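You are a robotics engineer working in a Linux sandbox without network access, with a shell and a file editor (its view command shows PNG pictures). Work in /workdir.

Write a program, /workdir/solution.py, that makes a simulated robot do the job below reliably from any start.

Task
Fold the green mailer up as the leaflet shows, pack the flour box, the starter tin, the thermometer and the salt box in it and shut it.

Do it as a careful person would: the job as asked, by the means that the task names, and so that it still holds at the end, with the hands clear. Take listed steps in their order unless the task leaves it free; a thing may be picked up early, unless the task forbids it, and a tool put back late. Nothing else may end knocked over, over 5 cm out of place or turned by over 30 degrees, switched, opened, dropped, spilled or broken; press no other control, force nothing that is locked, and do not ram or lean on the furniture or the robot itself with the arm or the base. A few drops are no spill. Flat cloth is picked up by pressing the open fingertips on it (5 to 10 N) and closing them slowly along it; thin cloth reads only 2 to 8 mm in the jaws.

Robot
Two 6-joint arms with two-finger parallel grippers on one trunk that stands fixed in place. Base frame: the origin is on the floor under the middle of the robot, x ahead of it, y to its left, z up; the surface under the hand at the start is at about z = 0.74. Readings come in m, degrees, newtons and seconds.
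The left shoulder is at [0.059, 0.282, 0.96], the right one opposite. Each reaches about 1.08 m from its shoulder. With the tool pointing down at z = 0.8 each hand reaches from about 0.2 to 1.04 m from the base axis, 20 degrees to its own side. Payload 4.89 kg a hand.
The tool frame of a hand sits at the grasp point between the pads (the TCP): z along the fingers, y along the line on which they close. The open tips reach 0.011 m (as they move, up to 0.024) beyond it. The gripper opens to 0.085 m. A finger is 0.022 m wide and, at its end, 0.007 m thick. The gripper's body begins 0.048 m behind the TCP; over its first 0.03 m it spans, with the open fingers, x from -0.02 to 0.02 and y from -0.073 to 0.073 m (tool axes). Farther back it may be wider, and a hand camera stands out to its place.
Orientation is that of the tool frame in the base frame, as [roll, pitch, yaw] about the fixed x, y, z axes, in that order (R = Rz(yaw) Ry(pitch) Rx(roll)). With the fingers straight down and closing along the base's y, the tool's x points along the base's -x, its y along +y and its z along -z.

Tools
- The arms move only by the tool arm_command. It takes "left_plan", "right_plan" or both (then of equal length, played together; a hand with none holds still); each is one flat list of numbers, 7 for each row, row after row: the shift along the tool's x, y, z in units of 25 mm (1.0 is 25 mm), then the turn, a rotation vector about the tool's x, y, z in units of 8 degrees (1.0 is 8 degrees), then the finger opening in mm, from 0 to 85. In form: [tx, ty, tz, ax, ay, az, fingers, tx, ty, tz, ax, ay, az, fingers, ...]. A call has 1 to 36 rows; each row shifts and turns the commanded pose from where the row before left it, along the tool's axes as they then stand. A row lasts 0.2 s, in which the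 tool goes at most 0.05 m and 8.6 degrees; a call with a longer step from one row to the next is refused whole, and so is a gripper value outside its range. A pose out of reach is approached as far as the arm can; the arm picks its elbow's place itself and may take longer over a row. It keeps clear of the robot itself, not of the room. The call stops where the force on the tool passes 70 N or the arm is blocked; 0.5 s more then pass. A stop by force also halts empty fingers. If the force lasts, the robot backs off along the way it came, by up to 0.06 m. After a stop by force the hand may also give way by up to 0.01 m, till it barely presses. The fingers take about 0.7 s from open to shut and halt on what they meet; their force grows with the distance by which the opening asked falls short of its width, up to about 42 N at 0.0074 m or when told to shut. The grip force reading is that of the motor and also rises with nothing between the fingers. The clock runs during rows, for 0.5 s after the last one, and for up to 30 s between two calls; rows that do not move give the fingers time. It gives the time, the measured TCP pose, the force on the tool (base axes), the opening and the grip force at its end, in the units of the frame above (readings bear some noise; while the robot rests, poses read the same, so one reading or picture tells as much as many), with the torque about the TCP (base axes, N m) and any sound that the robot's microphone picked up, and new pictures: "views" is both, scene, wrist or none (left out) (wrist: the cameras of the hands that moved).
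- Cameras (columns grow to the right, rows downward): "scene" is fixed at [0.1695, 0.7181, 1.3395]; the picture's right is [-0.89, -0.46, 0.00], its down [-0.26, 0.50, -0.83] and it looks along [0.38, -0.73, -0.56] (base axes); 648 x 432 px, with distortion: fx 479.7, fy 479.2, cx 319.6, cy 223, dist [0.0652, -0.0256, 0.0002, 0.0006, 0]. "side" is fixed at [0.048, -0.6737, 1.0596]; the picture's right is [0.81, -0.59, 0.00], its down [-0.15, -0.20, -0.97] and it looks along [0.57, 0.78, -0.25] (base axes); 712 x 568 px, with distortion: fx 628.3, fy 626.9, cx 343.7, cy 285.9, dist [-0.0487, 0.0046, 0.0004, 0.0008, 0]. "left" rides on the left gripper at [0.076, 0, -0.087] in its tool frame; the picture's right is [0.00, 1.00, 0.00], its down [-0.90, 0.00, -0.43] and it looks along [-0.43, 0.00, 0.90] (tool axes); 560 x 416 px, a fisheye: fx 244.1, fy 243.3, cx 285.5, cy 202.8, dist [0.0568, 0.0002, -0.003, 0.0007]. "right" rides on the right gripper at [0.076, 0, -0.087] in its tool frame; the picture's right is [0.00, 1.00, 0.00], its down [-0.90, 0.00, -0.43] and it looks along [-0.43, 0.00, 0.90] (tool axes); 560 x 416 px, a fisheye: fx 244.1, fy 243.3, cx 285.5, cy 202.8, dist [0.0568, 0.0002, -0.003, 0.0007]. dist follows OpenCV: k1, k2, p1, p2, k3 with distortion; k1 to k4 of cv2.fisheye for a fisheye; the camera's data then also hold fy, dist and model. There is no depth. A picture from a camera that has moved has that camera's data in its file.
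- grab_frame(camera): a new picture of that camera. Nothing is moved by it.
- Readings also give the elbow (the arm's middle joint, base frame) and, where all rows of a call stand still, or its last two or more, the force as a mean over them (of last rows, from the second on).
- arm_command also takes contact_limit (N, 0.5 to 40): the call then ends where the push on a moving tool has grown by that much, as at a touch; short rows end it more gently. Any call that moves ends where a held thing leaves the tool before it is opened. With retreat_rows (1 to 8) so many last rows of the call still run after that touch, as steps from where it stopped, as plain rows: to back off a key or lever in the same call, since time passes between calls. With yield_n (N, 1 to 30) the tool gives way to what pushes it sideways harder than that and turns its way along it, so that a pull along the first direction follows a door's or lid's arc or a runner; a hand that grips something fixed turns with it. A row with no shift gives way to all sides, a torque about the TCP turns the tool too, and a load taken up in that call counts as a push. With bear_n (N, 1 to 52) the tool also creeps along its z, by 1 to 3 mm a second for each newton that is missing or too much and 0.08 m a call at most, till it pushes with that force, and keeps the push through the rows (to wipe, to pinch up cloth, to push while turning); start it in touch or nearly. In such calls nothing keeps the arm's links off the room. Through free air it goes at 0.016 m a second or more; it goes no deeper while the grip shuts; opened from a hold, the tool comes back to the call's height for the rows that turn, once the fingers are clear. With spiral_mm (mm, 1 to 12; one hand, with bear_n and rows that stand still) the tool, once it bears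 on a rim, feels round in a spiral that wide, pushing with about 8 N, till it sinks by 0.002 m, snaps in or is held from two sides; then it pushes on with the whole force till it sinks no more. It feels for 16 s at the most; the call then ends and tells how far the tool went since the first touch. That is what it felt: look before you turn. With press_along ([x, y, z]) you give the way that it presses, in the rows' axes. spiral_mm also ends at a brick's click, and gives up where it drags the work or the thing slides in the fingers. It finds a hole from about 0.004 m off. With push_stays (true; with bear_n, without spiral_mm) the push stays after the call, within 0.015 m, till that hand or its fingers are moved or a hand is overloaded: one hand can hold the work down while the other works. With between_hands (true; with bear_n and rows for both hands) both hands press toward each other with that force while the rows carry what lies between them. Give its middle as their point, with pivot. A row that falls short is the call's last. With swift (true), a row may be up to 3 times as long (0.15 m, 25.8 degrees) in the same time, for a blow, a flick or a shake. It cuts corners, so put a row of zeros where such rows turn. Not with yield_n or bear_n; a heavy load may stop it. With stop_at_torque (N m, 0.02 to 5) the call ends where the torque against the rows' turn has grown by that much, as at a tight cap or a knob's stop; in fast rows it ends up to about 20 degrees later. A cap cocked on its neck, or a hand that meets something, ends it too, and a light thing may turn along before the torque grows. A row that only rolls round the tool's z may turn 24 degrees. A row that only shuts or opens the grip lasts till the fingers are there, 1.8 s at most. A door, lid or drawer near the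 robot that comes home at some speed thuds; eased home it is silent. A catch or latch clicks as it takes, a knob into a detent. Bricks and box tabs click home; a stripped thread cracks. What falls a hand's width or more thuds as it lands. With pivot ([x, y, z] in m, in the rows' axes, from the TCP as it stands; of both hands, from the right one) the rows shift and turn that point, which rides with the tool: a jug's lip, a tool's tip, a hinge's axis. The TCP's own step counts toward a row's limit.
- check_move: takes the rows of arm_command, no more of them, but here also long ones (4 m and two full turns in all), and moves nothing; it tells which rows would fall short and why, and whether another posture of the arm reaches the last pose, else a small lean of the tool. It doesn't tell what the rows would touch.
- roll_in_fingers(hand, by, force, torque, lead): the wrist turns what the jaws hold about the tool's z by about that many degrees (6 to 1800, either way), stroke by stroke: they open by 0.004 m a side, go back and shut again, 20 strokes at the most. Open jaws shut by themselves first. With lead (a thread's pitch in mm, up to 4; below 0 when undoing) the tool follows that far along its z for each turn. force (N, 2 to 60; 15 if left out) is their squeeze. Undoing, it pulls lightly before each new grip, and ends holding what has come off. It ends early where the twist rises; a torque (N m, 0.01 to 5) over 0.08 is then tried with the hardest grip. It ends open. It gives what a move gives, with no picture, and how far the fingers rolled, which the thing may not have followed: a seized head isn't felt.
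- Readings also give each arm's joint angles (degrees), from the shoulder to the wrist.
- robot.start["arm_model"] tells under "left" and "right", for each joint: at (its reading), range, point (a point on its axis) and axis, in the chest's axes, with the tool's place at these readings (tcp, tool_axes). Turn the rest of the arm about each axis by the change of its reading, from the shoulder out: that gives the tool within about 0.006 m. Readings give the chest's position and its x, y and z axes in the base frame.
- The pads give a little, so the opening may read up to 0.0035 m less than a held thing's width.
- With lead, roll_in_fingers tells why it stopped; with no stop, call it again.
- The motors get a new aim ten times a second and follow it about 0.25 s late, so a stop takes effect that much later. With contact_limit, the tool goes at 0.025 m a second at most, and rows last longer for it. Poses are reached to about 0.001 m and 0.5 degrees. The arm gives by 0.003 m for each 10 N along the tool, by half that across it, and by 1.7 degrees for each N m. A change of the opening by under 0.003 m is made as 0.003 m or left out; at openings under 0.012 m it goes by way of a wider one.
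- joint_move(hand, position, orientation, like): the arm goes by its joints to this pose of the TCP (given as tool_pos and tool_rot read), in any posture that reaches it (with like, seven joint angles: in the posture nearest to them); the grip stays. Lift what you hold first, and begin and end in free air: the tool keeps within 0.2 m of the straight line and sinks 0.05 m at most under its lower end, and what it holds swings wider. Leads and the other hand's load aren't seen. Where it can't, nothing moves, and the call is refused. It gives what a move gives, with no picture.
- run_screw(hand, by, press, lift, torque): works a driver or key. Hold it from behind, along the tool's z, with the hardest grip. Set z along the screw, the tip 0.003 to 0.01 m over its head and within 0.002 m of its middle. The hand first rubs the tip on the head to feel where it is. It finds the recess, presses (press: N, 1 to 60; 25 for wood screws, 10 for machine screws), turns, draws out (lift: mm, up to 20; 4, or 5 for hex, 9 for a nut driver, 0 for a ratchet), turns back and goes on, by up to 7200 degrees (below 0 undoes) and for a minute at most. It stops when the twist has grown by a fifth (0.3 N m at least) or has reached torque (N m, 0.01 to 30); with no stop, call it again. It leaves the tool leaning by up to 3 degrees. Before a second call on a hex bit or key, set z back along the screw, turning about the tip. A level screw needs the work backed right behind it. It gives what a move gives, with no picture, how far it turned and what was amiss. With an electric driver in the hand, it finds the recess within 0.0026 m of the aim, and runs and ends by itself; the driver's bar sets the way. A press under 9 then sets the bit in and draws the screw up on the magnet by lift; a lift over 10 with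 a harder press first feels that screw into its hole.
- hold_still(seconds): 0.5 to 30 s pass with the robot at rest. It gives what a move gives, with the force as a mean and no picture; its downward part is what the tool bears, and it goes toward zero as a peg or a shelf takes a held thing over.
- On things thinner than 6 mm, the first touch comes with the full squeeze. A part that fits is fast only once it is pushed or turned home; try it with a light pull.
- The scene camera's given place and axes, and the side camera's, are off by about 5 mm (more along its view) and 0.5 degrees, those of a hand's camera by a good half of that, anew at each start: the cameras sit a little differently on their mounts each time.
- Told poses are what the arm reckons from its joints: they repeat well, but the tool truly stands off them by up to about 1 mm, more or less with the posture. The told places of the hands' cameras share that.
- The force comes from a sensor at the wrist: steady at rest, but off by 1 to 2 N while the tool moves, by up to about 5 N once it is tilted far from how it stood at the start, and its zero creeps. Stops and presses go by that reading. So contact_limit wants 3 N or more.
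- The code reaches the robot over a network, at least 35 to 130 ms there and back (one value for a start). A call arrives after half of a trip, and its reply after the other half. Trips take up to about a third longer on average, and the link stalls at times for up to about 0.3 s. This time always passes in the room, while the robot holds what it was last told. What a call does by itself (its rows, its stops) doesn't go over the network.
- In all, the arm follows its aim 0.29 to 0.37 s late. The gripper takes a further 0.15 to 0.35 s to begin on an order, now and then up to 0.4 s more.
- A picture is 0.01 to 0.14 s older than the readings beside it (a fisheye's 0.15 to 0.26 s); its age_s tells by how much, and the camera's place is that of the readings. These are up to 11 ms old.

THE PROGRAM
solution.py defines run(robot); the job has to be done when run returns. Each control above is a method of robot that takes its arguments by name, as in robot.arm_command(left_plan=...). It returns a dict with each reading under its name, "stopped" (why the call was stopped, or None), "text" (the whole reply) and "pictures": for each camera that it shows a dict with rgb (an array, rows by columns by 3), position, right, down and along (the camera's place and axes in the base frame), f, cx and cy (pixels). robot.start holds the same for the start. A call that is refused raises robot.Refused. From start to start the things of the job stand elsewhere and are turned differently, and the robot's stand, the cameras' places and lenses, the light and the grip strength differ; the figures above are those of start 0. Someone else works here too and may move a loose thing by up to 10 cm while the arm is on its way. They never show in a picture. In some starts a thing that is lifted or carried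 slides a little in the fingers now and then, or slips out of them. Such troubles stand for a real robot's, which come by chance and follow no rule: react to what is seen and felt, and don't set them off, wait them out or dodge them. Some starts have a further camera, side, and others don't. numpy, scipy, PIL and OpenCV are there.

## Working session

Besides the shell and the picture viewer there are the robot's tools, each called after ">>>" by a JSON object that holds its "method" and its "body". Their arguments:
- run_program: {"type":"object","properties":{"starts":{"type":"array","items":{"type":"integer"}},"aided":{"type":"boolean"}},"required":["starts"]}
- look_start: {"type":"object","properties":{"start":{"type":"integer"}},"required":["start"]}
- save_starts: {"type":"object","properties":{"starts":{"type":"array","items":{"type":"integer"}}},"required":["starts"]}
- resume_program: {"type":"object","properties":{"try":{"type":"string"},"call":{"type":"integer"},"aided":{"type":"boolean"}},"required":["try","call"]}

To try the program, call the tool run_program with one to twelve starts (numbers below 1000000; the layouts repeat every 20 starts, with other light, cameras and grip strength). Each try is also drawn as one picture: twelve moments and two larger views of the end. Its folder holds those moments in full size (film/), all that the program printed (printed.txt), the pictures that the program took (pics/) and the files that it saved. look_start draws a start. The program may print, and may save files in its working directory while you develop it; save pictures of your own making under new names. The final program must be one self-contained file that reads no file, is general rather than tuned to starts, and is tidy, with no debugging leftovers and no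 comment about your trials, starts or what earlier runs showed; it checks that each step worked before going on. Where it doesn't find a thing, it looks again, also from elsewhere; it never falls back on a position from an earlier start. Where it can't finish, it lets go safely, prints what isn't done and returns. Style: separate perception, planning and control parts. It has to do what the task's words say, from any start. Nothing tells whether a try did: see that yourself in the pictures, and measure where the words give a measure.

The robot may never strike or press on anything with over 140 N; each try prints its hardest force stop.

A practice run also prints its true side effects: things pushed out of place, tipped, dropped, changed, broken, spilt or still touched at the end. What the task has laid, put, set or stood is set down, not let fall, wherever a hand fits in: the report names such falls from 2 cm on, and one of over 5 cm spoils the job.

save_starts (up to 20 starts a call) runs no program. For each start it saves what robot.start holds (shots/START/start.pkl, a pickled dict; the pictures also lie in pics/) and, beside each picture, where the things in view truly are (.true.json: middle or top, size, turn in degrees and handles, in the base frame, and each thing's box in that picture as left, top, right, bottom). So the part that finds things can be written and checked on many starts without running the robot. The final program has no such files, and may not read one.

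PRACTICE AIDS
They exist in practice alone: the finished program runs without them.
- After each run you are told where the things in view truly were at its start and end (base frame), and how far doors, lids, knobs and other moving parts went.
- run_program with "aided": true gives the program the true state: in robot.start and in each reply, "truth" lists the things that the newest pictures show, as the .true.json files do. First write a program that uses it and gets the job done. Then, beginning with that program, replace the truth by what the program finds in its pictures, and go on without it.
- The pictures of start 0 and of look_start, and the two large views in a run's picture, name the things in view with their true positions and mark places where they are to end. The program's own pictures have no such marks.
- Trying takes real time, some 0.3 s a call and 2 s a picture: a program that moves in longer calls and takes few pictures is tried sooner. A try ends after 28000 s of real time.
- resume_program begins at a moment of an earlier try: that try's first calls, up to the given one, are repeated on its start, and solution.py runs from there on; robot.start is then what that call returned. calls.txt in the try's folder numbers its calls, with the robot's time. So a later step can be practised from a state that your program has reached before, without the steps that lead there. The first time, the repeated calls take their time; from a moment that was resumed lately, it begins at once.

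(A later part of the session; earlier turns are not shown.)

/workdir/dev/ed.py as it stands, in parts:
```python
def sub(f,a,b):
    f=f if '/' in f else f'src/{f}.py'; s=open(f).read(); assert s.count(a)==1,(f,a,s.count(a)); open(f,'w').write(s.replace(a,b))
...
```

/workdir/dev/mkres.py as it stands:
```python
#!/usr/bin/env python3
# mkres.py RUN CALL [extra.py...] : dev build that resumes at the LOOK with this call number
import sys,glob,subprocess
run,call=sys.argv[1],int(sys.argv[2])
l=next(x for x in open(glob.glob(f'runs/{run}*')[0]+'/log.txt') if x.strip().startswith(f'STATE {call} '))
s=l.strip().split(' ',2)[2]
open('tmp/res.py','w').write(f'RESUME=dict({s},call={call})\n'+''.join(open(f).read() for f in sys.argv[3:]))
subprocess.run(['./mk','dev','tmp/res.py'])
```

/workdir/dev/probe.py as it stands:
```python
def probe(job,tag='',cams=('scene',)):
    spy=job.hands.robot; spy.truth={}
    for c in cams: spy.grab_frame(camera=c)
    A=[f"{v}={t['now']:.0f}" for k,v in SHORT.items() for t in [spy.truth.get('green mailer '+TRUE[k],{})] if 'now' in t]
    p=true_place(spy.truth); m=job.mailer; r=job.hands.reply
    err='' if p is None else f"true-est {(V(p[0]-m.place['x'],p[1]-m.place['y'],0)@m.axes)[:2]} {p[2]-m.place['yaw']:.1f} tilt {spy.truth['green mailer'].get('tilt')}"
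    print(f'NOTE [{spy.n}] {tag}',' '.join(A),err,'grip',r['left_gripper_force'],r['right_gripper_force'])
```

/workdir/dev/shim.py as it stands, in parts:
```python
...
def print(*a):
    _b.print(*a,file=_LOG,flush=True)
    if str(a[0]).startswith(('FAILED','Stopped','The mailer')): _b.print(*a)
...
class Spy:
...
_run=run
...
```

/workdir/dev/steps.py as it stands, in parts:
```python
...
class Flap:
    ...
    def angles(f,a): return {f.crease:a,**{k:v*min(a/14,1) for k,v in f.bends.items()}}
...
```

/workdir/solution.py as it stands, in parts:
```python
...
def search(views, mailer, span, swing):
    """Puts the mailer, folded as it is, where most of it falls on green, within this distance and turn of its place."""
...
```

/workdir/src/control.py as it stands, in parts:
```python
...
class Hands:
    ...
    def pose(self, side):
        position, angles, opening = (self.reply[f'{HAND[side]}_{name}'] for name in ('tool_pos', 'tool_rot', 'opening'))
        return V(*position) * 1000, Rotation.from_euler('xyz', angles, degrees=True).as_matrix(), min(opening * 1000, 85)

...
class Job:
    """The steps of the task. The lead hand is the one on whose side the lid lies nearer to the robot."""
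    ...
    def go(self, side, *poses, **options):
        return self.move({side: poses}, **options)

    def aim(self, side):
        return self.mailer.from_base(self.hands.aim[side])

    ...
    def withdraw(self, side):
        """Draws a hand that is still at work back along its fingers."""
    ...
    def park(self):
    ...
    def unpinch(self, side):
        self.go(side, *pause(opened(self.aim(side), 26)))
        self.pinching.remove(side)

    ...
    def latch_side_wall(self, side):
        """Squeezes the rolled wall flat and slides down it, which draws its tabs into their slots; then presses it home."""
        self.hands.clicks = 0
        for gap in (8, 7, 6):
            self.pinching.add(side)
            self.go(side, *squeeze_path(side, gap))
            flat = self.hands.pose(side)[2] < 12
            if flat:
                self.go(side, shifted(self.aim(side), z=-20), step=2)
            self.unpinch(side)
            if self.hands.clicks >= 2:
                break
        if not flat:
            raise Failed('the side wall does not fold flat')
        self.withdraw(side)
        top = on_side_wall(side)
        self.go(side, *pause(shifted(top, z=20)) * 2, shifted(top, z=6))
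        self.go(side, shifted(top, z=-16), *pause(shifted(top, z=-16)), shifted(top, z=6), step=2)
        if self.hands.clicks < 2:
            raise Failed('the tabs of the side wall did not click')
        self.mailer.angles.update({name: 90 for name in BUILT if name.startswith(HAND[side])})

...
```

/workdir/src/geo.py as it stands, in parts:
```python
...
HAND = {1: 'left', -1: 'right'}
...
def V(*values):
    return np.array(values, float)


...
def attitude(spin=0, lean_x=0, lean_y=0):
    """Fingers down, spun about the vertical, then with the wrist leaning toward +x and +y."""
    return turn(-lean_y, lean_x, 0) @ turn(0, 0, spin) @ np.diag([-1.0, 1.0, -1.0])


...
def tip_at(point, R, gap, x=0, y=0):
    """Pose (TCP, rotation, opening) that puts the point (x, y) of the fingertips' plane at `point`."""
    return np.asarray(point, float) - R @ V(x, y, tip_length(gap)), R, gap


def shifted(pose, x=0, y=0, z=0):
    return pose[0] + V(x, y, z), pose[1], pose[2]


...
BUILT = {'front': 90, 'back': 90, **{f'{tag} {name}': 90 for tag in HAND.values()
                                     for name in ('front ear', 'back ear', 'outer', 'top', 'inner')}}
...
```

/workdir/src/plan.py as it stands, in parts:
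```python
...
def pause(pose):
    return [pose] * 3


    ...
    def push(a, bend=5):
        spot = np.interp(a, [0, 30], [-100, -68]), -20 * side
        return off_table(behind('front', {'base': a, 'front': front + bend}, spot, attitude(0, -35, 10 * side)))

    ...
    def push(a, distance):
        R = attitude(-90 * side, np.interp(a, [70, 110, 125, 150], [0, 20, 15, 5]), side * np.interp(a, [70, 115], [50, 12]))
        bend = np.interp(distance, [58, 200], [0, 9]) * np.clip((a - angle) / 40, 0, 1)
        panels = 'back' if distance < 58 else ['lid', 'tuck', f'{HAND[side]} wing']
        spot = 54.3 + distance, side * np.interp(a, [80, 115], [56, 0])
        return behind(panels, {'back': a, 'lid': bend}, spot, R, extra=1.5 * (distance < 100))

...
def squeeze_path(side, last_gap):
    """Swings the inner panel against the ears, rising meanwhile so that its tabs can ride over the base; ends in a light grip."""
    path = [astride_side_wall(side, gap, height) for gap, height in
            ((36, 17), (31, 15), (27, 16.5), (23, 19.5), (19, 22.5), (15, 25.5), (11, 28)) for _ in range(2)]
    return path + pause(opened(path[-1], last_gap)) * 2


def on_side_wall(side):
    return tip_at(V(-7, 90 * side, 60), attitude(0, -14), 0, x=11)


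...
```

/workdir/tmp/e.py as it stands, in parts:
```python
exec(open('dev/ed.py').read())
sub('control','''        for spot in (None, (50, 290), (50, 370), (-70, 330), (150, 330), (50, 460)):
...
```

```bash
cd /workdir && ./nt 079 'B|[lr][fb]e|r[oti]'; ls runs/079_start556/pics | tail -30
```

```text
LOOK [194] t427 q [0.79] at 671.7 -45.8 -11.8 err [-0.6 1.5] -0.7 | F=93 B=91 lfe=80 lbe=80/84 rfe=90 rbe=90/90 ro=90/90 rt=90/93 ri=90/86
DO [194] roll_side_wall 1
[207] ['heard: click, click']
[209] slid F=90 lo=90 lt=81 li=100 true-est [ 0.2 -0.7] 0.1 tilt 0 | l [-8.7 89.9 38.5] F[-2.5 -6. 10.9] g9.7
[213] withdrawn F=90 lo=90 lt=81 li=98 lw=0 true-est [-0.2 -2.4] -0.1 tilt 0 | l [-22.3 90.7 122.9] F[-0.5 -0.4 -0.5] g26.0
[217] pressed F=90 lo=90 lt=81 li=98 lw=0 true-est [-0.1 -2.7] -0.4 tilt 0 | l [-0.9 90.5 86.2] F[-8.6 0.4 29.7] g0.0
[220] released F=90 lo=90 lt=81 li=98 lw=0 true-est [ 0.7 -2.5] -0.2 tilt 0 | l [-1. 91.2 92.4] F[-0.7 -0.2 -0.5] g0.0
[224] pressed 6s F=90 lo=90 lt=81 li=98 lw=0 true-est [ 0.3 -2.6] -0.3 tilt 0 | l [-1.1 90.4 86.2] F[-8.9 -0. 30.2] g0.0
[227] released F=90 lo=90 lt=81 li=98 lw=0 true-est [ 0.3 -2.6] -0.3 tilt 0 | l [-0.4 90.9 92.4] F[-1. -0.1 -0.9] g0.0
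[230] later F=90 lo=90 lt=81 li=98 lw=0 true-est [ 0.3 -2.6] -0.3 tilt 0 | l [-0.4 90.9 92.4] F[-1. -0.1 -0.9] g0.0
FAILED ution.py", line 1479, in run
237_left.json
237_left.png
247_scene.json
247_scene.png
248_left.json
248_left.png
251_scene.json
251_scene.png
252_left.json
252_left.png
255_scene.json
255_scene.png
256_left.json
256_left.png
258_scene.json
258_scene.png
259_left.json
259_left.png
262_scene.json
262_scene.png
263_left.json
263_left.png
265_scene.json
265_scene.png
266_left.json
266_left.png
268_scene.json
268_scene.png
269_left.json
269_left.png
```

```bash
cd /workdir && python3 - <<'E'
from PIL import Image
d='runs/079_start556/pics/'
import numpy as np
ims=[Image.open(d+f) for f in ('252_left.png','256_left.png','255_scene.png','251_scene.png')]
W=Image.new('RGB',(1400,1200))
def g(i):
    a=np.asarray(i).astype(float); return Image.fromarray((255*(a/255)**0.6).astype('uint8'))
W.paste(g(ims[0]).crop((140,80,420,320)).resize((700,600),Image.LANCZOS),(0,0))
W.paste(g(ims[1]).crop((140,80,420,320)).resize((700,600),Image.LANCZOS),(700,0))
W.paste(g(ims[2]).crop((170,100,450,340)).resize((700,600),Image.LANCZOS),(0,600))
W.paste(g(ims[3]).crop((170,100,450,340)).resize((700,600),Image.LANCZOS),(700,600))
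W.save('tmp/v.png')
E
grep -h -o "green mailer [a-z]* wall top turns[^;]*" -r runs/078* 2>/dev/null | head; ls runs/078_start556
```

```text
calls.txt
film
film.png
log.txt
pics
printed.txt
solution.py
```

View /workdir/tmp/v.png

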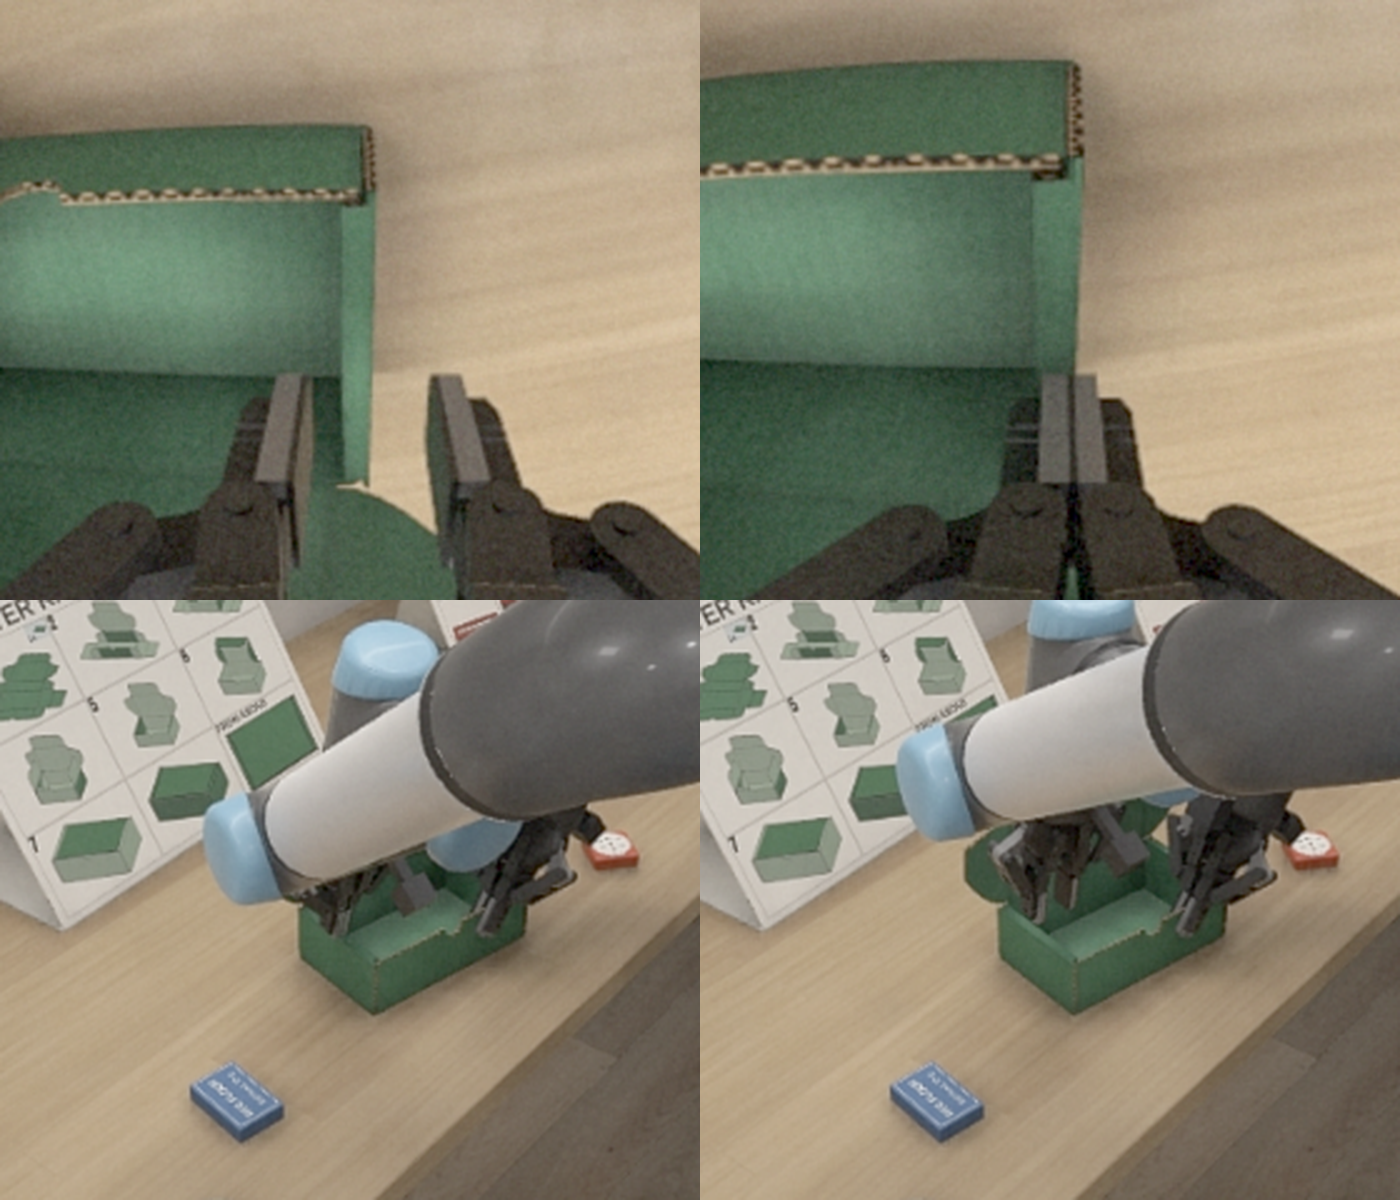

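```bash
cd /workdir && cat > tmp/x1.py <<'E'
def latch_side_wall(self, side):
    self.hands.clicks = 0
    for gap in (8, 7, 6):
        self.pinching.add(side)
        self.go(side, *squeeze_path(side, gap))
        flat = self.hands.pose(side)[2] < 12
        if flat:
            self.go(side, shifted(self.aim(side), z=-20), step=2)
        probe(self,'slid',('left',))
        self.unpinch(side)
        if self.hands.clicks >= 2:
            break
    self.withdraw(side)
    self.go(side, *pause(shifted(on_side_wall(side), z=20)) * 2)
    for x,y,d in ((0,-6,12),(0,-6,16),(0,-6,19),(0,-6,22),(0,-6,25),(0,0,25)):
        top = shifted(on_side_wall(side),x,y*side)
        self.go(side, shifted(top, z=6))
        self.go(side, shifted(top, z=-d), *pause(shifted(top, z=-d)), step=2)
        probe(self,f'pressed {x} {y} {d}',('left',))
        self.go(side, shifted(top, z=6), step=2)
        probe(self,'released',('left',))
    self.mailer.angles.update({name: 90 for name in BUILT if name.startswith(HAND[side])})
    self.park()
    raise SystemExit
def run(robot):
    try: _run(Spy(robot))
    except SystemExit: pass
    except Exception: print('FAILED',_tb.format_exc()[-900:])
Job.latch_side_wall=latch_side_wall
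E
python3 dev/mkres.py 078_start556 190 dev/probe.py tmp/x1.py
```

```text
(no output)
```

>>> {"method": "resume_program", "body": {"try": "078_start556", "call": 190, "aided": true}}

```text
start 556: the program ran to its end; ended at 529 s after 56 calls; force stops 0; side effects: none; picture: runs/080_start556/film.png
truly, at the start (base frame, m): green mailer middle [0.692, -0.006, 0.741], turned -120.0 degrees; flour box middle [0.653, 0.217, 0.748], turned -10.0 degrees; green mailer inside top [0.696, -0.008, 0.743], turned -120.0 degrees; starter tin middle [0.569, 0.33, 0.749], turned 137.0 degrees; thermometer middle [0.606, -0.296, 0.748], turned 50.0 degrees; salt box middle [0.783, -0.336, 0.748], turned -45.0 degrees; green mailer left front ear middle [0.68, 0.133, 0.741], turned to -0.0 degrees (shut 90.0, open 0.0); green mailer right inner wall middle [0.597, -0.167, 0.741], turned to 0.0 degrees (shut 90.0, open 0.0); green mailer front wall middle [0.621, 0.036, 0.741], turned to 0.0 degrees (shut 90.0, open 0.0); letter s block middle [0.587, -0.52, 0.753], turned -82.0 degrees; letter h block middle [0.652, -0.525, 0.753], turned -87.0 degrees; green mailer right wall top middle [0.614, -0.14, 0.741], turned to 0.0 degrees (shut 90.0, open 0.0); letter o block middle [0.722, -0.515, 0.753], turned -170.0 degrees; green mailer right back ear middle [0.705, -0.146, 0.741], turned to 0.0 degrees (shut 90.0, open 0.0); post cap middle [0.567, 0.404, 0.746], turned -90.0 degrees; green mailer right lid wing middle [0.782, -0.179, 0.741], turned to 0.0 degrees (shut 90.0, open 0.0)
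truly, at the end (base frame, m): green mailer middle [0.672, -0.048, 0.741], turned -102.0 degrees; flour box middle [0.653, 0.217, 0.748], turned -10.0 degrees; green mailer inside top [0.676, -0.049, 0.743], turned -102.0 degrees; starter tin middle [0.569, 0.33, 0.749], turned 137.0 degrees; thermometer middle [0.606, -0.296, 0.748], turned 50.0 degrees; salt box middle [0.783, -0.336, 0.748], turned -45.0 degrees; green mailer right lid wing middle [0.703, -0.16, 0.853], turned to 1.2 degrees (shut 90.0, open 0.0); green mailer left lid wing middle [0.745, 0.042, 0.853], turned to 0.0 degrees (shut 90.0, open 0.0); green mailer tuck flap middle [0.722, -0.059, 0.93], turned to 1.0 degrees (shut 90.0, open 0.0); green mailer right wall top middle [0.654, -0.137, 0.799], turned to 93.0 degrees (shut 90.0, open 0.0); green mailer left wall top middle [0.691, 0.04, 0.799], turned to 94.3 degrees (shut 90.0, open 0.0); green mailer right outer wall middle [0.654, -0.14, 0.771], turned to 89.5 degrees (shut 90.0, open 0.0); green mailer left outer wall middle [0.691, 0.043, 0.771], turned to 89.5 degrees (shut 90.0, open 0.0); green mailer lid middle [0.724, -0.059, 0.852], turned to 0.8 degrees (shut 90.0, open 0.0); green mailer right inner wall middle [0.655, -0.133, 0.771], turned to 86.3 degrees (shut 90.0, open 0.0); green mailer left back ear middle [0.72, 0.034, 0.769], turned to 89.5 degrees (shut 90.0, open 0.0)
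truly, parts that move: green mailer left front ear turns from 90 (shut) to 0 (open) degrees: -0 at the start, -0 to 90 on the way, 89.5 at the end; green mailer right inner wall turns from 90 (shut) to 0 (open) degrees: 0 at the start, 0 to 86.3 on the way, 86.3 at the end; green mailer front wall turns from 90 (shut) to 0 (open) degrees: 0 at the start, 0 to 90.4 on the way, 89.8 at the end; green mailer right wall top turns from 90 (shut) to 0 (open) degrees: 0 at the start, 0 to 93.1 on the way, 93 at the end; green mailer right back ear turns from 90 (shut) to 0 (open) degrees: 0 at the start, 0 to 0 on the way, 0 at the end; green mailer right lid wing turns from 90 (shut) to 0 (open) degrees: 0 at the start, 0 to 1.3 on the way, 1.2 at the end; green mailer left lid wing turns from 90 (shut) to 0 (open) degrees: 0.1 at the start, 0 to 0.1 on the way, 0 at the end; green mailer tuck flap turns from 90 (shut) to 0 (open) degrees: 1.1 at the start, 1 to 1.1 on the way, 1 at the end
```

```bash
cd /workdir && ./nt 080 'B|[lr][fb]e|r[oti]'
```

```text
LOOK [194] t427 q [0.77] at 672.3 -45.8 -11.7 err [0. 1.6] -0.6 | F=92 B=91 lfe=80 lbe=80/84 rfe=90 rbe=90 ro=90/90 rt=90/93 ri=90/86
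DO [194] roll_side_wall 1
[207] ['heard: click, click']
[208] slid F=90 lo=90 lt=81 li=100 lw=0 true-est [ 0.6 -0.8] 0.4 tilt 0 | l [-8.8 89.8 36.3] F[-1.6 -5.5 5.9] g9.7
[214] pressed 0 -6 12 F=90 lo=90 lt=95 li=86 lw=0 true-est [ 0.7 -2.6] 0.0 tilt 0 | l [ 0.3 84.5 85.8] F[-2.3 -0.6 20.4] g0.0
[216] released F=90 lo=90 lt=94 li=86 lw=0 true-est [ 0.7 -2.6] 0.0 tilt 0 | l [-0.5 84.7 93. ] F[-0.5 -0.5 -1.1] g0.0
[219] pressed 0 -6 16 F=90 lo=90 lt=94 li=86 lw=0 true-est [ 0.7 -2.6] 0.0 tilt 0 | l [-0.3 84. 85.8] F[-4.4 -0.5 27.3] g0.0
[221] released F=90 lo=90 lt=94 li=85 lw=0 true-est [ 0.7 -2.6] 0.0 tilt 0 | l [-0.2 84.6 93.2] F[-0.9 -0.7 -0.8] g0.0
[224] pressed 0 -6 19 F=90 lo=90 lt=94 li=85 lw=0 true-est [ 0.7 -2.6] 0.0 tilt 0 | l [-0.4 83.9 85.5] F[-6.8 0.2 35.2] g0.0
[226] released F=90 lo=90 lt=94 li=85 lw=0 true-est [ 0.7 -2.6] 0.0 tilt 0 | l [-0.2 84.4 92.7] F[-0.4 -0.4 -0.7] g0.0
[229] pressed 0 -6 22 F=90 lo=90 lt=94 li=85 lw=0 true-est [ 0.7 -2.6] 0.0 tilt 0 | l [-0.2 83.9 85.3] F[-8.4 -1. 39. ] g0.0
[231] released F=90 lo=90 lt=94 li=85 lw=0 true-est [ 0.7 -2.6] 0.0 tilt 0 | l [-0.1 84.3 92.5] F[-1.3 -0.3 -0.7] g0.0
[234] pressed 0 -6 25 F=90 lo=90 lt=94 li=85 lw=0 true-est [ 0.7 -2.6] 0.0 tilt 0 | l [-0.6 83.9 85.4] F[-9.1 1.1 46.1] g0.0
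[236] released F=90 lo=90 lt=94 li=85 lw=0 true-est [ 0.7 -2.6] 0.0 tilt 0 | l [-0.1 84.6 92.9] F[-0.7 -0.7 -1.2] g0.0
[239] pressed 0 0 25 F=90 lo=90 lt=94 li=85 lw=0 true-est [ 0.8 -2.9] 0.0 tilt 0 | l [-0.9 90.6 85.5] F[-12.4 1.5 47.3] g0.0
[241] released F=90 lo=90 lt=94 li=85 lw=0 true-est [ 1. -2.6] 0.0 tilt 0 | l [-0.7 90.8 92.8] F[-0.5 -0.5 -0.6] g0.0
```

```bash
cd /workdir && cat dev/ed.py && python3 - <<'E'
exec(open('dev/ed.py').read())
sub('plan','''def on_side_wall(side):
    return tip_at(V(-7, 90 * side, 60), attitude(0, -14), 0, x=11)''','''def on_side_wall(side):
    """The shut fingertips on the rolled wall's inner panel, clear of the outer one, which would take the push."""
    return tip_at(V(-7, 84.5 * side, 60), attitude(0, -14), 0, x=11)''')
sub('control','''self.go(side, shifted(top, z=-16), *pause(shifted(top, z=-16)), shifted(top, z=6), step=2)''','''self.go(side, shifted(top, z=-15), *pause(shifted(top, z=-15)), shifted(top, z=6), step=2)''')
E
cat > tmp/x2.py <<'E'
def _stop(job,*a): raise SystemExit
Job.fill=_stop
def run(robot):
    try: _run(Spy(robot))
    except SystemExit: pass
    except Exception: print('FAILED',_tb.format_exc()[-900:])
E
python3 dev/mkres.py 078_start550 168 tmp/x2.py
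```

```text
def sub(f,a,b):
    f=f if '/' in f else f'src/{f}.py'; s=open(f).read(); assert s.count(a)==1,(f,a,s.count(a)); open(f,'w').write(s.replace(a,b))
def cut(f,a,b,new):
    f=f if '/' in f else f'src/{f}.py'; s=open(f).read(); i=s.index(a); j=s.index(b,i) if b else len(s); open(f,'w').write(s[:i]+new+s[j:])
```

>>> {"method": "resume_program", "body": {"try": "078_start550", "call": 168, "aided": true}}

```text
start 550: the program ran to its end; ended at 490 s after 52 calls; force stops 0; side effects: none; picture: runs/081_start550/film.png
truly, at the start (base frame, m): green mailer middle [0.537, -0.068, 0.741], turned -98.0 degrees; flour box middle [0.801, 0.175, 0.748], turned 128.0 degrees; green mailer inside top [0.541, -0.068, 0.743], turned -98.0 degrees; starter tin middle [0.606, 0.343, 0.749], turned -12.0 degrees; thermometer middle [0.689, -0.29, 0.748], turned -23.0 degrees; salt box middle [0.823, -0.267, 0.748], turned -43.0 degrees; green mailer right back ear middle [0.602, -0.191, 0.741], turned to 0.0 degrees (shut 90.0, open 0.0); green mailer right lid wing middle [0.686, -0.192, 0.741], turned to 0.0 degrees (shut 90.0, open 0.0); green mailer right wall top middle [0.515, -0.221, 0.741], turned to 0.0 degrees (shut 90.0, open 0.0); green mailer right inner wall middle [0.511, -0.252, 0.741], turned to 0.0 degrees (shut 90.0, open 0.0); green mailer right outer wall middle [0.52, -0.189, 0.741], turned to -0.0 degrees (shut 90.0, open 0.0); green mailer left inner wall middle [0.562, 0.117, 0.741], turned to 0.0 degrees (shut 90.0, open 0.0); warmer lid middle [0.787, 0.48, 0.755], turned -90.0 degrees; green mailer back wall middle [0.619, -0.079, 0.741], turned to -0.0 degrees (shut 90.0, open 0.0); green mailer lid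 middle [0.7, -0.09, 0.741], turned to -0.0 degrees (shut 90.0, open 0.0); green mailer left wall top middle [0.558, 0.086, 0.741], turned to 0.0 degrees (shut 90.0, open 0.0)
truly, at the end (base frame, m): green mailer middle [0.599, -0.002, 0.741], turned -86.0 degrees; flour box middle [0.801, 0.175, 0.748], turned 128.0 degrees; green mailer inside top [0.603, -0.002, 0.743], turned -86.0 degrees; starter tin middle [0.606, 0.343, 0.749], turned -12.0 degrees; thermometer middle [0.689, -0.29, 0.748], turned -23.0 degrees; salt box middle [0.823, -0.267, 0.748], turned -43.0 degrees; green mailer left lid wing middle [0.647, 0.104, 0.853], turned to 0.0 degrees (shut 90.0, open 0.0); green mailer right lid wing middle [0.659, -0.102, 0.853], turned to 1.3 degrees (shut 90.0, open 0.0); green mailer tuck flap middle [0.653, 0.001, 0.93], turned to 1.1 degrees (shut 90.0, open 0.0); green mailer right wall top middle [0.605, -0.092, 0.799], turned to 94.0 degrees (shut 90.0, open 0.0); green mailer left wall top middle [0.594, 0.088, 0.799], turned to 91.2 degrees (shut 90.0, open 0.0); green mailer right outer wall middle [0.605, -0.095, 0.771], turned to 89.5 degrees (shut 90.0, open 0.0); green mailer left outer wall middle [0.593, 0.091, 0.771], turned to 89.5 degrees (shut 90.0, open 0.0); green mailer left back ear middle [0.624, 0.09, 0.769], turned to 89.5 degrees (shut 90.0, open 0.0); green mailer right back ear middle [0.635, -0.09, 0.769], turned to 89.5 degrees (shut 90.0, open 0.0); green mailer lid middle [0.654, 0.001, 0.852], turned to 0.8 degrees (shut 90.0, open 0.0)
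truly, parts that move: green mailer right back ear turns from 90 (shut) to 0 (open) degrees: 0 at the start, -74.6 to 146.8 on the way, 89.5 at the end; green mailer right lid wing turns from 90 (shut) to 0 (open) degrees: 0 at the start, 0 to 5.4 on the way, 1.3 at the end; green mailer right wall top turns from 90 (shut) to 0 (open) degrees: 0 at the start, 0 to 98.1 on the way, 94 at the end; green mailer right inner wall turns from 90 (shut) to 0 (open) degrees: 0 at the start, 0 to 109.6 on the way, 85.2 at the end; green mailer right outer wall turns from 90 (shut) to 0 (open) degrees: -0 at the start, -0.2 to 89.9 on the way, 89.5 at the end; green mailer left inner wall turns from 90 (shut) to 0 (open) degrees: 0 at the start, 0 to 109 on the way, 88.1 at the end; green mailer back wall turns from 90 (shut) to 0 (open) degrees: -0 at the start, -0 to 161.2 on the way, 88.6 at the end; green mailer lid turns from 90 (shut) to 0 (open) degrees: -0 at the start, -0 to 6.7 on the way, 0.8 at the end
```

```bash
cd /workdir && ./lg 081; cat src/see.py
```

```text
LOOK [172] t371 q [0.79] at 600.0 -4.6 2.6 err [-0.1 -1.6] 0.6 | F=92 B=93 lfe=80 lbe=80/87 rfe=80 rbe=80/82
DO [172] roll_side_wall -1
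   [185] ['heard: click, click'] 
LOOK [196] t430 q [0.79] at 601.0 -3.4 3.4 err [ 0.9 -0.9] 0.7 | F=91/90 B=89 lfe=80/82 lbe=80/86 rfe=90/90 rbe=90/90 ro=90/90 rt=90/94 ri=90/85
DO [196] roll_side_wall 1
   [209] ['heard: click, click'] 
LOOK [220] t490 q [0.75] at 600.6 -3.0 4.2 err [ 1.4 -1.2] 0.4 | F=90/90 B=90 lfe=90/90 lbe=90/90 lo=90/90 lt=90/91 li=90/88 rfe=90/90 rbe=90/90 ro=90/90 rt=90/94 ri=90/85


# ---------------------------------------------------------------- perception

class Mailer:
    """Where the mailer is taken to be, and how far each crease is folded."""

    def __init__(self, x, y, yaw):
        self.place = {'x': x, 'y': y, 'z': TABLE, 'yaw': yaw}
        self.angles = dict.fromkeys(PANELS, 0.0)

    @property
    def origin(self):
        return V(self.place['x'], self.place['y'], self.place['z'])

    @property
    def axes(self):
        return turn(0, 0, self.place['yaw'])

    def to_base(self, pose):
        return self.origin + self.axes @ pose[0], self.axes @ pose[1], pose[2]

    def from_base(self, pose):
        return (pose[0] - self.origin) @ self.axes, self.axes.T @ pose[1], pose[2]

    def frames(self):
        """Rotations and shifts, panel by panel, from the flat blank to the base frame."""
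        frames, axes = panel_frames(self.angles), self.axes
        return (axes @ np.array([frames[name][0] for name in PANELS]),
                self.origin + np.array([frames[name][1] for name in PANELS]) @ axes.T)

    def carry(self, panels, flat):
        """Base-frame places of points of the flat blank, each on the panel with that index."""
        R, t = self.frames()
        return np.einsum('nij,nj->ni', R[panels], flat) + t[panels]


def border_table():
    """Points round all panels: the panel's index, the point, and the way along the border."""
    borders = [outline_points(outline, 5) for *_, outline in PANELS.values()]
    along = np.vstack([np.roll(border, -1, 0) - border for border in borders])
    panels = np.concatenate([np.full(len(border), i) for i, border in enumerate(borders)])
    return panels, np.vstack(borders), along


BORDER = border_table()
WOOD = V(1.18, 1, 0.76)
CLIPPED = 247


def unclipped(rgb, wood):
    """Restores the red and green of overexposed wood from its blue, which is the last channel to clip."""
    level = np.max(rgb / wood, -1, keepdims=True)
    return np.where((rgb > CLIPPED) & (rgb[..., 2:] <= CLIPPED), level * wood, rgb)


class Eye:
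    """What has been learnt of one hand's camera: the table's colour in it, and how far its mount is off."""

    def __init__(self, picture):
        pixels = picture['rgb'][20:220, 120:440].reshape(-1, 3).astype(float)
        wood = (pixels[:, 0] >= pixels[:, 1]) & (pixels[:, 1] > 1.08 * pixels[:, 2])
        self.table_colour = unclipped(np.median(pixels[wood] if wood.any() else pixels, 0), WOOD)
        self.error = np.zeros(6)


class View:
    """One picture of a hand's camera, with colours measured against the table's."""

    def __init__(self, picture, eye, pose, other_hand):
        self.eye, self.picture = eye, picture
        self.position = np.asarray(picture['position'], float) * 1000
        self.axes = np.array([picture['right'], picture['down'], picture['along']], float)
        rgb = cv2.GaussianBlur(np.float32(picture['rgb']), (0, 0), 0.7)
        self.colour = np.float32((unclipped(rgb, eye.table_colour) + 3) / (eye.table_colour + 3))
        self.greenness = ((rgb + 3) / (np.minimum(eye.table_colour, 255) + 3)) @ (-1, 1, 0)
        self.glare = rgb[..., 2] > CLIPPED
        self.open = self.unhidden(pose, other_hand)
        green_over_red, blue_over_green = hues(self.colour)
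        self.green = (green_over_red > 0.3) & (blue_over_green < 0.22)
        self.vote = np.where(self.green, 1, -1) * self.open

    def unhidden(self, own_hand, other_hand):
        """Pixels that lie in the lens's circle and are covered by neither hand."""
        mask = np.zeros(self.colour.shape[:2], np.uint8)
        cv2.circle(mask, (round(self.picture['cx']), round(self.picture['cy'])), 272, 1, -1)
        for (p, R, gap), body in ((own_hand, BODY[(np.hypot(*BODY[:, :2].T) < 39) & (BODY[:, 2] < -60)]), (other_hand, BODY)):
            for part in [body] + [part for side in HAND for part in finger_parts(gap, side)]:
                cv2.fillConvexPoly(mask, cv2.convexHull(np.int32(self.project(p + part @ R.T))), 0)
        return cv2.erode(mask, np.ones((13, 13), np.uint8), borderValue=0) > 0

    def project(self, points):
        error, picture = self.eye.error, self.picture
        local = ((points - self.position) @ self.axes.T - error[:3]) @ turn(*error[3:])
        radius = np.hypot(local[..., 0], local[..., 1]) + 1e-9
        angle = np.minimum(np.arctan2(radius, local[..., 2]), 1.7)
        bent = angle * np.polyval([*picture['dist'][::-1], 1], angle ** 2)
        return local[..., :2] * (bent / radius)[..., None] * (picture['f'], picture['fy']) + (picture['cx'], picture['cy'])

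    def visible_border(self, mailer):
        """The border points on those faces of the panels that are turned to the camera."""
        panels, points, _ = BORDER
        R, t = mailer.frames()
        inner_face = np.einsum('ni,ni->n', self.position - t, R[:, :, 2]) > CARD / 2
        return np.c_[points, CARD * inner_face[panels]]

    def cover(self, mailer):
        """The pixels that the mailer would fill."""
        panels = BORDER[0]
        pixels = np.int32(16 * self.project(mailer.carry(panels, self.visible_border(mailer))))
        mask = np.zeros(self.colour.shape[:2], np.uint8)
        for i in range(len(PANELS)):
            cv2.fillPoly(mask, [pixels[panels == i]], 1, shift=4)
        return mask

    def from_above(self, centre, span, step=1.0):
        """Colours, glare and visibility of a level square round a point; columns run along x, rows along y."""
        offsets = np.arange(-span, span + 1, step)
        pixels = self.project(centre + np.dstack([*np.meshgrid(offsets, offsets), np.zeros((len(offsets),) * 2)]))
        return sample(self.colour, pixels), sample(self.glare, pixels) > 0.5, sample(self.open, pixels) > 0.99


def hues(colour):
    """How much greener than red, and bluer than green, a colour is than the table's."""
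    logs = np.log(np.maximum(colour, 1e-3))
    return logs[..., 1] - logs[..., 0], logs[..., 2] - logs[..., 1]


def sample(image, pixels):
    """Interpolated values of the image at a 2-D array of pixels; zero outside it."""
    return cv2.remap(np.float32(image), np.float32(pixels), None, cv2.INTER_LINEAR)


def silhouette_edges(view, mailer, reach):
    """Matches points of the mailer's silhouette with the nearest end of the green across it.

    Gives their panels, places on the blank, normals in the picture and matched pixels, and how many were sought.
    """
    panels, _, along = BORDER
    flat = view.visible_border(mailer) + np.c_[along / 2, np.zeros(len(along))]
    pixels = view.project(mailer.carry(panels, flat))
    tangent = view.project(mailer.carry(panels, flat + np.c_[along / 10, np.zeros(len(along))])) - pixels
    normal = tangent[:, ::-1] * (1, -1) / (np.linalg.norm(tangent, axis=1, keepdims=True) + 1e-9)

    def across(image, distances):
        return sample(image, pixels[:, None] + normal[:, None] * np.asarray(distances, float)[:, None])

    covered = across(view.cover(mailer), (-5, -2.5, 2.5, 5))
    balance = covered @ (1, 1, -1, -1)
    normal *= np.where(balance < 0, -1, 1)[:, None]
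    sought = (np.abs(balance) > 1.9) & (across(view.open, (-3, 0, 3)).min(1) > 0.99)
    distances = np.arange(-reach - 3, reach + 3.1, 0.5)
    greenness = across(view.greenness, distances)
    green, clear = across(view.green, distances) > 0.5, across(view.open, distances) > 0.99
    fall = greenness[:, :-2] - greenness[:, 2:]
    before, peak, after = fall[:, 4:-6], fall[:, 5:-5], fall[:, 6:-4]
    edge = (peak > before) & (peak >= after) & (peak > 0.012) & green[:, 1:-11] & ~green[:, 11:-1] & clear[:, 11:-1]
    nearest = np.argmax(edge * peak / (1 + np.abs(distances[6:-6]) / 3), 1)
    rows = np.flatnonzero(sought & edge.any(1))
    before, peak, after = (values[rows, nearest[rows]] for values in (before, peak, after))
    offset = distances[6:-6][nearest[rows]] + 0.25 * (after - before) / (2 * peak - before - after)
    return panels[rows], flat[rows], normal[rows], pixels[rows] + normal[rows] * offset[:, None], sought.sum()


def fit(views, mailer, creases=(), cameras=False, reaches=(16, 10, 6, 4, 3, 3)):
    """Moves the mailer's place, these creases and perhaps the cameras' mounts till its silhouette fits the views.

    Gives, for each view, the share of the silhouette that then lies on an edge of the green.
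    """
    unknowns = [(mailer.place, 'x', 30), (mailer.place, 'y', 30), (mailer.place, 'yaw', 15)]
    unknowns += [(mailer.angles, name, 6) for name in creases]
    if cameras:
        unknowns += [(eye.error, i, 2.5 if i < 3 else 0.3) for eye in {view.eye for view in views} for i in range(6)]
    spread = np.array([sigma for *_, sigma in unknowns])
    moved = np.zeros(len(unknowns))
    for reach in reaches:
        edges = [silhouette_edges(view, mailer, reach) for view in views]

        def misses():
            return np.concatenate([np.sum((view.project(mailer.carry(panels, flat)) - pixels) * normal, 1)
                                   for view, (panels, flat, normal, pixels, _) in zip(views, edges)])

        miss, slopes = misses(), []
        for holder, key, _ in unknowns:
            holder[key] += 0.05
            slopes.append((misses() - miss) / 0.05)
            holder[key] -= 0.05
        slopes, step = np.array(slopes).T, np.zeros(len(unknowns))
        for _ in range(5):
            weighted = slopes.T / (1 + ((miss + slopes @ step) / (reach / 3)) ** 2)
            step = -np.linalg.solve(weighted @ slopes + np.diag(spread ** -2.0), weighted @ miss + moved / spread ** 2)
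        for (holder, key, _), change in zip(unknowns, step):
            holder[key] += change
        moved += step
    close = np.split(np.abs(misses()) < 1.5, np.cumsum([len(edge[0]) for edge in edges]))
    return [hits.sum() / max(edge[-1], 20) for hits, edge in zip(close, edges)]


def search(views, mailer, span, swing):
    """Puts the mailer, folded as it is, where most of it falls on green, within this distance and turn of its place."""
    panels, points, _ = BORDER
    middles = np.array([points[panels == i].mean(0) for i in range(len(PANELS))])
    inner = np.c_[0.85 * points + 0.15 * middles[panels], np.full(len(points), CARD / 2)]
    shape = ((mailer.carry(panels, inner) - mailer.origin) @ mailer.axes)[::7]
    votes = [cv2.GaussianBlur(np.float32(view.vote), (0, 0), 3) for view in views]
    for span, swing, steps in ((span, swing, round(span / 9) + 1), (18, 7, 7)):
        offsets = np.linspace(-span, span, steps)
        places = mailer.origin + np.array([(x, y, 0) for x in offsets for y in offsets])
        yaws = mailer.place['yaw'] + np.linspace(-swing, swing, max(round(swing / 4), 5))
        scores = [sum(sample(vote, view.project(places[:, None] + shape @ turn(0, 0, yaw).T)).sum(1)
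                      for view, vote in zip(views, votes)) for yaw in yaws]
        best_yaw, best_place = np.unravel_index(np.argmax(scores), np.shape(scores))
        mailer.place.update(x=places[best_place, 0], y=places[best_place, 1], yaw=yaws[best_yaw])


def agreement(views, mailer):
    """Green pixels less other pixels in the area that the mailer would fill."""
    return sum(np.sum(view.vote * view.cover(mailer)) for view in views)


def choose(views, mailer, choices):
    """Folds some creases in that one of these ways which agrees best with the views; in doubt, they stay as they are."""
    choices, scores = [{name: mailer.angles[name] for name in choices[0]}, *choices], []
    for angles in choices:
        mailer.angles.update(angles)
        scores.append(agreement(views, mailer) - 60 * (angles != choices[0]))
    mailer.angles.update(choices[int(np.argmax(scores))])


def loose_creases(mailer):
    """The creases whose angles can be measured. One that stands at exactly 90 degrees is locked."""
    angles = mailer.angles
    hidden = ('ear', 'wing') if angles['lid'] > 20 else ('ear',)
    return [name for name, angle in angles.items()
            if angle != 90 and (angle > 10 and not name.endswith(hidden) or name == 'lid' and angles['back'] == 90)]


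def locate(views, mailer, doubts):
    """Brings the mailer's place and angles into line with the views, and tells how well they then fit."""
    def refined(trial):
        fit(views, trial, reaches=(16, 10, 6))
        for choices in doubts:
            choose(views, trial, choices)
        return np.mean(fit(views, trial, loose_creases(trial))), trial

    def after_search():
        trial = copy.deepcopy(mailer)
        search(views, trial, 130, 36)
        return refined(trial)

    support, best = refined(copy.deepcopy(mailer))
    if support < 0.6:
        support, best = max((support, best), after_search(), key=lambda result: result[0])
    mailer.place, mailer.angles = best.place, best.angles
    return support


def displaced(earlier, view, mailer):
    """Whether the view shows the mailer clearly elsewhere than an earlier view of the same camera did."""
    then, now = copy.deepcopy(mailer), copy.deepcopy(mailer)
    fit([earlier], then)
    if fit([view], now)[0] < 0.4:
        search([view], now, 130, 36)
        fit([view], now)
    shift = np.linalg.norm(now.origin - then.origin) + 1.5 * abs(now.place['yaw'] - then.place['yaw'])
    return shift > 7 and agreement([view], now) > 1.03 * agreement([view], then)


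def table_colour(view, mailer):
    """The usual colour in the picture at some distance round the flat blank."""
    cover = view.cover(mailer)
    ring = cv2.dilate(cover, np.ones((51, 51), np.uint8)) > cv2.dilate(cover, np.ones((21, 21), np.uint8))
    return unclipped(np.median(view.picture['rgb'][ring & view.open], 0), WOOD)


Sighting = namedtuple('Sighting', 'centre yaw')


def item_mask(colour, glare, item):
    green_over_red, blue_over_green = hues(colour)
    if item.colour == 'blue':
        return (green_over_red > 0.18) & (blue_over_green > np.maximum(0.27, green_over_red - 0.2))
    if item.colour == 'red':
        return green_over_red < -0.22
    table = cv2.medianBlur(np.uint8(np.clip(colour[..., 2] * 100, 0, 255)), 121) / 100
    return glare | (colour[..., 2] > 1.2 * table) & (blue_over_green > 0.05) & (np.abs(green_over_red - 0.05) < 0.25)


def patches(mask):
    """Convex hulls of the mask's patches, each alone and joined with its close neighbours."""
    for bridge in (5, 25):
        count, labels, boxes, _ = cv2.connectedComponentsWithStats(cv2.dilate(mask, np.ones((bridge, bridge), np.uint8)))
        for label, (x, y, width, height, _) in list(enumerate(boxes))[1:count]:
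            window = np.s_[y:y + height, x:x + width]
            yield cv2.convexHull(cv2.findNonZero(mask[window] * (labels[window] == label))) + np.int32((x, y))


def find_item(view, item, around, span):
    """Where the item stands, if its top lies within this (x, y) distance of a point at the top's height; else None."""
    half = np.max(span) + 60
    colour, glare, seen = view.from_above(around, half)
    mask = cv2.medianBlur(np.uint8(item_mask(colour, glare, item) & seen), 3)
    best, least = None, 15
    for hull in patches(mask):
        middle, (length, width), yaw = cv2.minAreaRect(hull)
        filled = cv2.contourArea(hull) / max(length * width, 1)
        middle = around[:2] - half + middle
        if item.colour != 'white':
            flank = (view.position[:2] - middle) * item.height / 2 / (view.position[2] - around[2])
            middle -= flank / 2
            length, width = (length, width) - np.abs(flank @ turn(0, 0, yaw)[:2, :2])
        if length < width:
            length, width, yaw = width, length, yaw + 90
        misfit = abs(length - item.length) + abs(width - item.width) + 35 * abs(filled - (0.8 if item.round else 0.94))
        ring = V(*middle, around[2]) + [(item.length / 2 + 25) * V(cos(a), sin(a), 0) for a in range(0, 360, 10)]
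        if misfit < least and np.all(np.abs(middle - around[:2]) <= span) and clutter(view, ring) < 0.6:
            best, least = Sighting(V(*middle, around[2] - item.height), yaw), misfit
    return best


def clutter(view, points):
    """The share of these points, taken level with the things' tops, at which the view doesn't show bare table."""
    green_over_red, blue_over_green = hues(sample(view.colour, view.project(points)[None]))
    return np.mean((np.abs(green_over_red) > 0.15) | (np.abs(blue_over_green) > 0.1))
```

```bash
cd /workdir && cp -r src old/src_081 && cat mk && ./mk && wc -l solution.py && python3 - <<'E'
import ast,re,collections
s=open('solution.py').read(); t=ast.parse(s)
defs=set()
for n in ast.walk(t):
    if isinstance(n,(ast.FunctionDef,ast.ClassDef)): defs.add(n.name)
    if isinstance(n,ast.Import): defs|={a.asname or a.name for a in n.names}
    if isinstance(n,ast.ImportFrom): defs|={a.asname or a.name for a in n.names}
for n in t.body:
    if isinstance(n,ast.Assign): defs|={x.id for x in n.targets if isinstance(x,ast.Name)}
for d in sorted(defs):
    if len(re.findall(r'\b'+d+r'\b',s))<2: print('unused',d)
attrs={n.attr for n in ast.walk(t) if isinstance(n,ast.Attribute) and isinstance(n.ctx,ast.Store)}
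loads={n.attr for n in ast.walk(t) if isinstance(n,ast.Attribute) and isinstance(n.ctx,ast.Load)}
print('attrs never read',attrs-loads)
for f in ast.walk(t):
    if isinstance(f,ast.FunctionDef):
        names={n.id for n in ast.walk(f) if isinstance(n,ast.Name) and isinstance(n.ctx,ast.Load)}
        un=[a.arg for a in f.args.args if a.arg not in names and a.arg!='self']
        st=[n.id for n in ast.walk(f) if isinstance(n,ast.Name) and isinstance(n.ctx,ast.Store) and n.id not in names and n.id!='_']
        if un or st: print(f.name,un,st)
print('longest line',max(map(len,s.splitlines())))
print([l for l in s.splitlines() if re.search(r'print\(|\bopen\(|truth|trial|[Rr]un \d|TODO|debug',l)])
E
grep -n '#' solution.py
```

```text
#!/bin/bash
# ./mk : final program;  ./mk dev [extra.py] : with the logging shim
cd /workdir
cat src/geo.py src/see.py src/plan.py src/control.py > solution.py
if [ "$1" = dev ]; then cat dev/shim.py ${2:-/dev/null} >> solution.py; fi
python3 -m py_compile solution.py && rm -rf __pycache__
1484 solution.py
unused unit
attrs never read set()
longest line 138
['    def refined(trial):', '        fit(views, trial, reaches=(16, 10, 6))', '            choose(views, trial, choices)', '        return np.mean(fit(views, trial, loose_creases(trial))), trial', '        trial = copy.deepcopy(mailer)', '        search(views, trial, 130, 36)', '        return refined(trial)', '            print(f\'Stopped: {failure}. Not done: {", ".join(list(stages)[index:])}.\')', "    print('The mailer is folded, packed and shut.')"]
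21:# ---------------------------------------------------------------- geometry
153:# Each thing goes into the mailer on its `side`, `offset` from the middle and `level` above the base.
154:# `tilt` leans the hand away from the side wall while it sets the thing down.
199:# ---------------------------------------------------------------- perception
523:# ---------------------------------------------------------------- planning (all poses in the mailer's frame)
525:# A fold: the poses that bend the crease, the seconds for which it is held so that it sets, and the way out.
872:# ---------------------------------------------------------------- control
878:# A thing in a hand, and the pose in the base frame in which it was taken.
980:    # ---- moving about
1026:    # ---- looking
1125:    # ---- holding
1151:    # ---- folding
1296:    # ---- packing
1415:    # ---- the order of things
```

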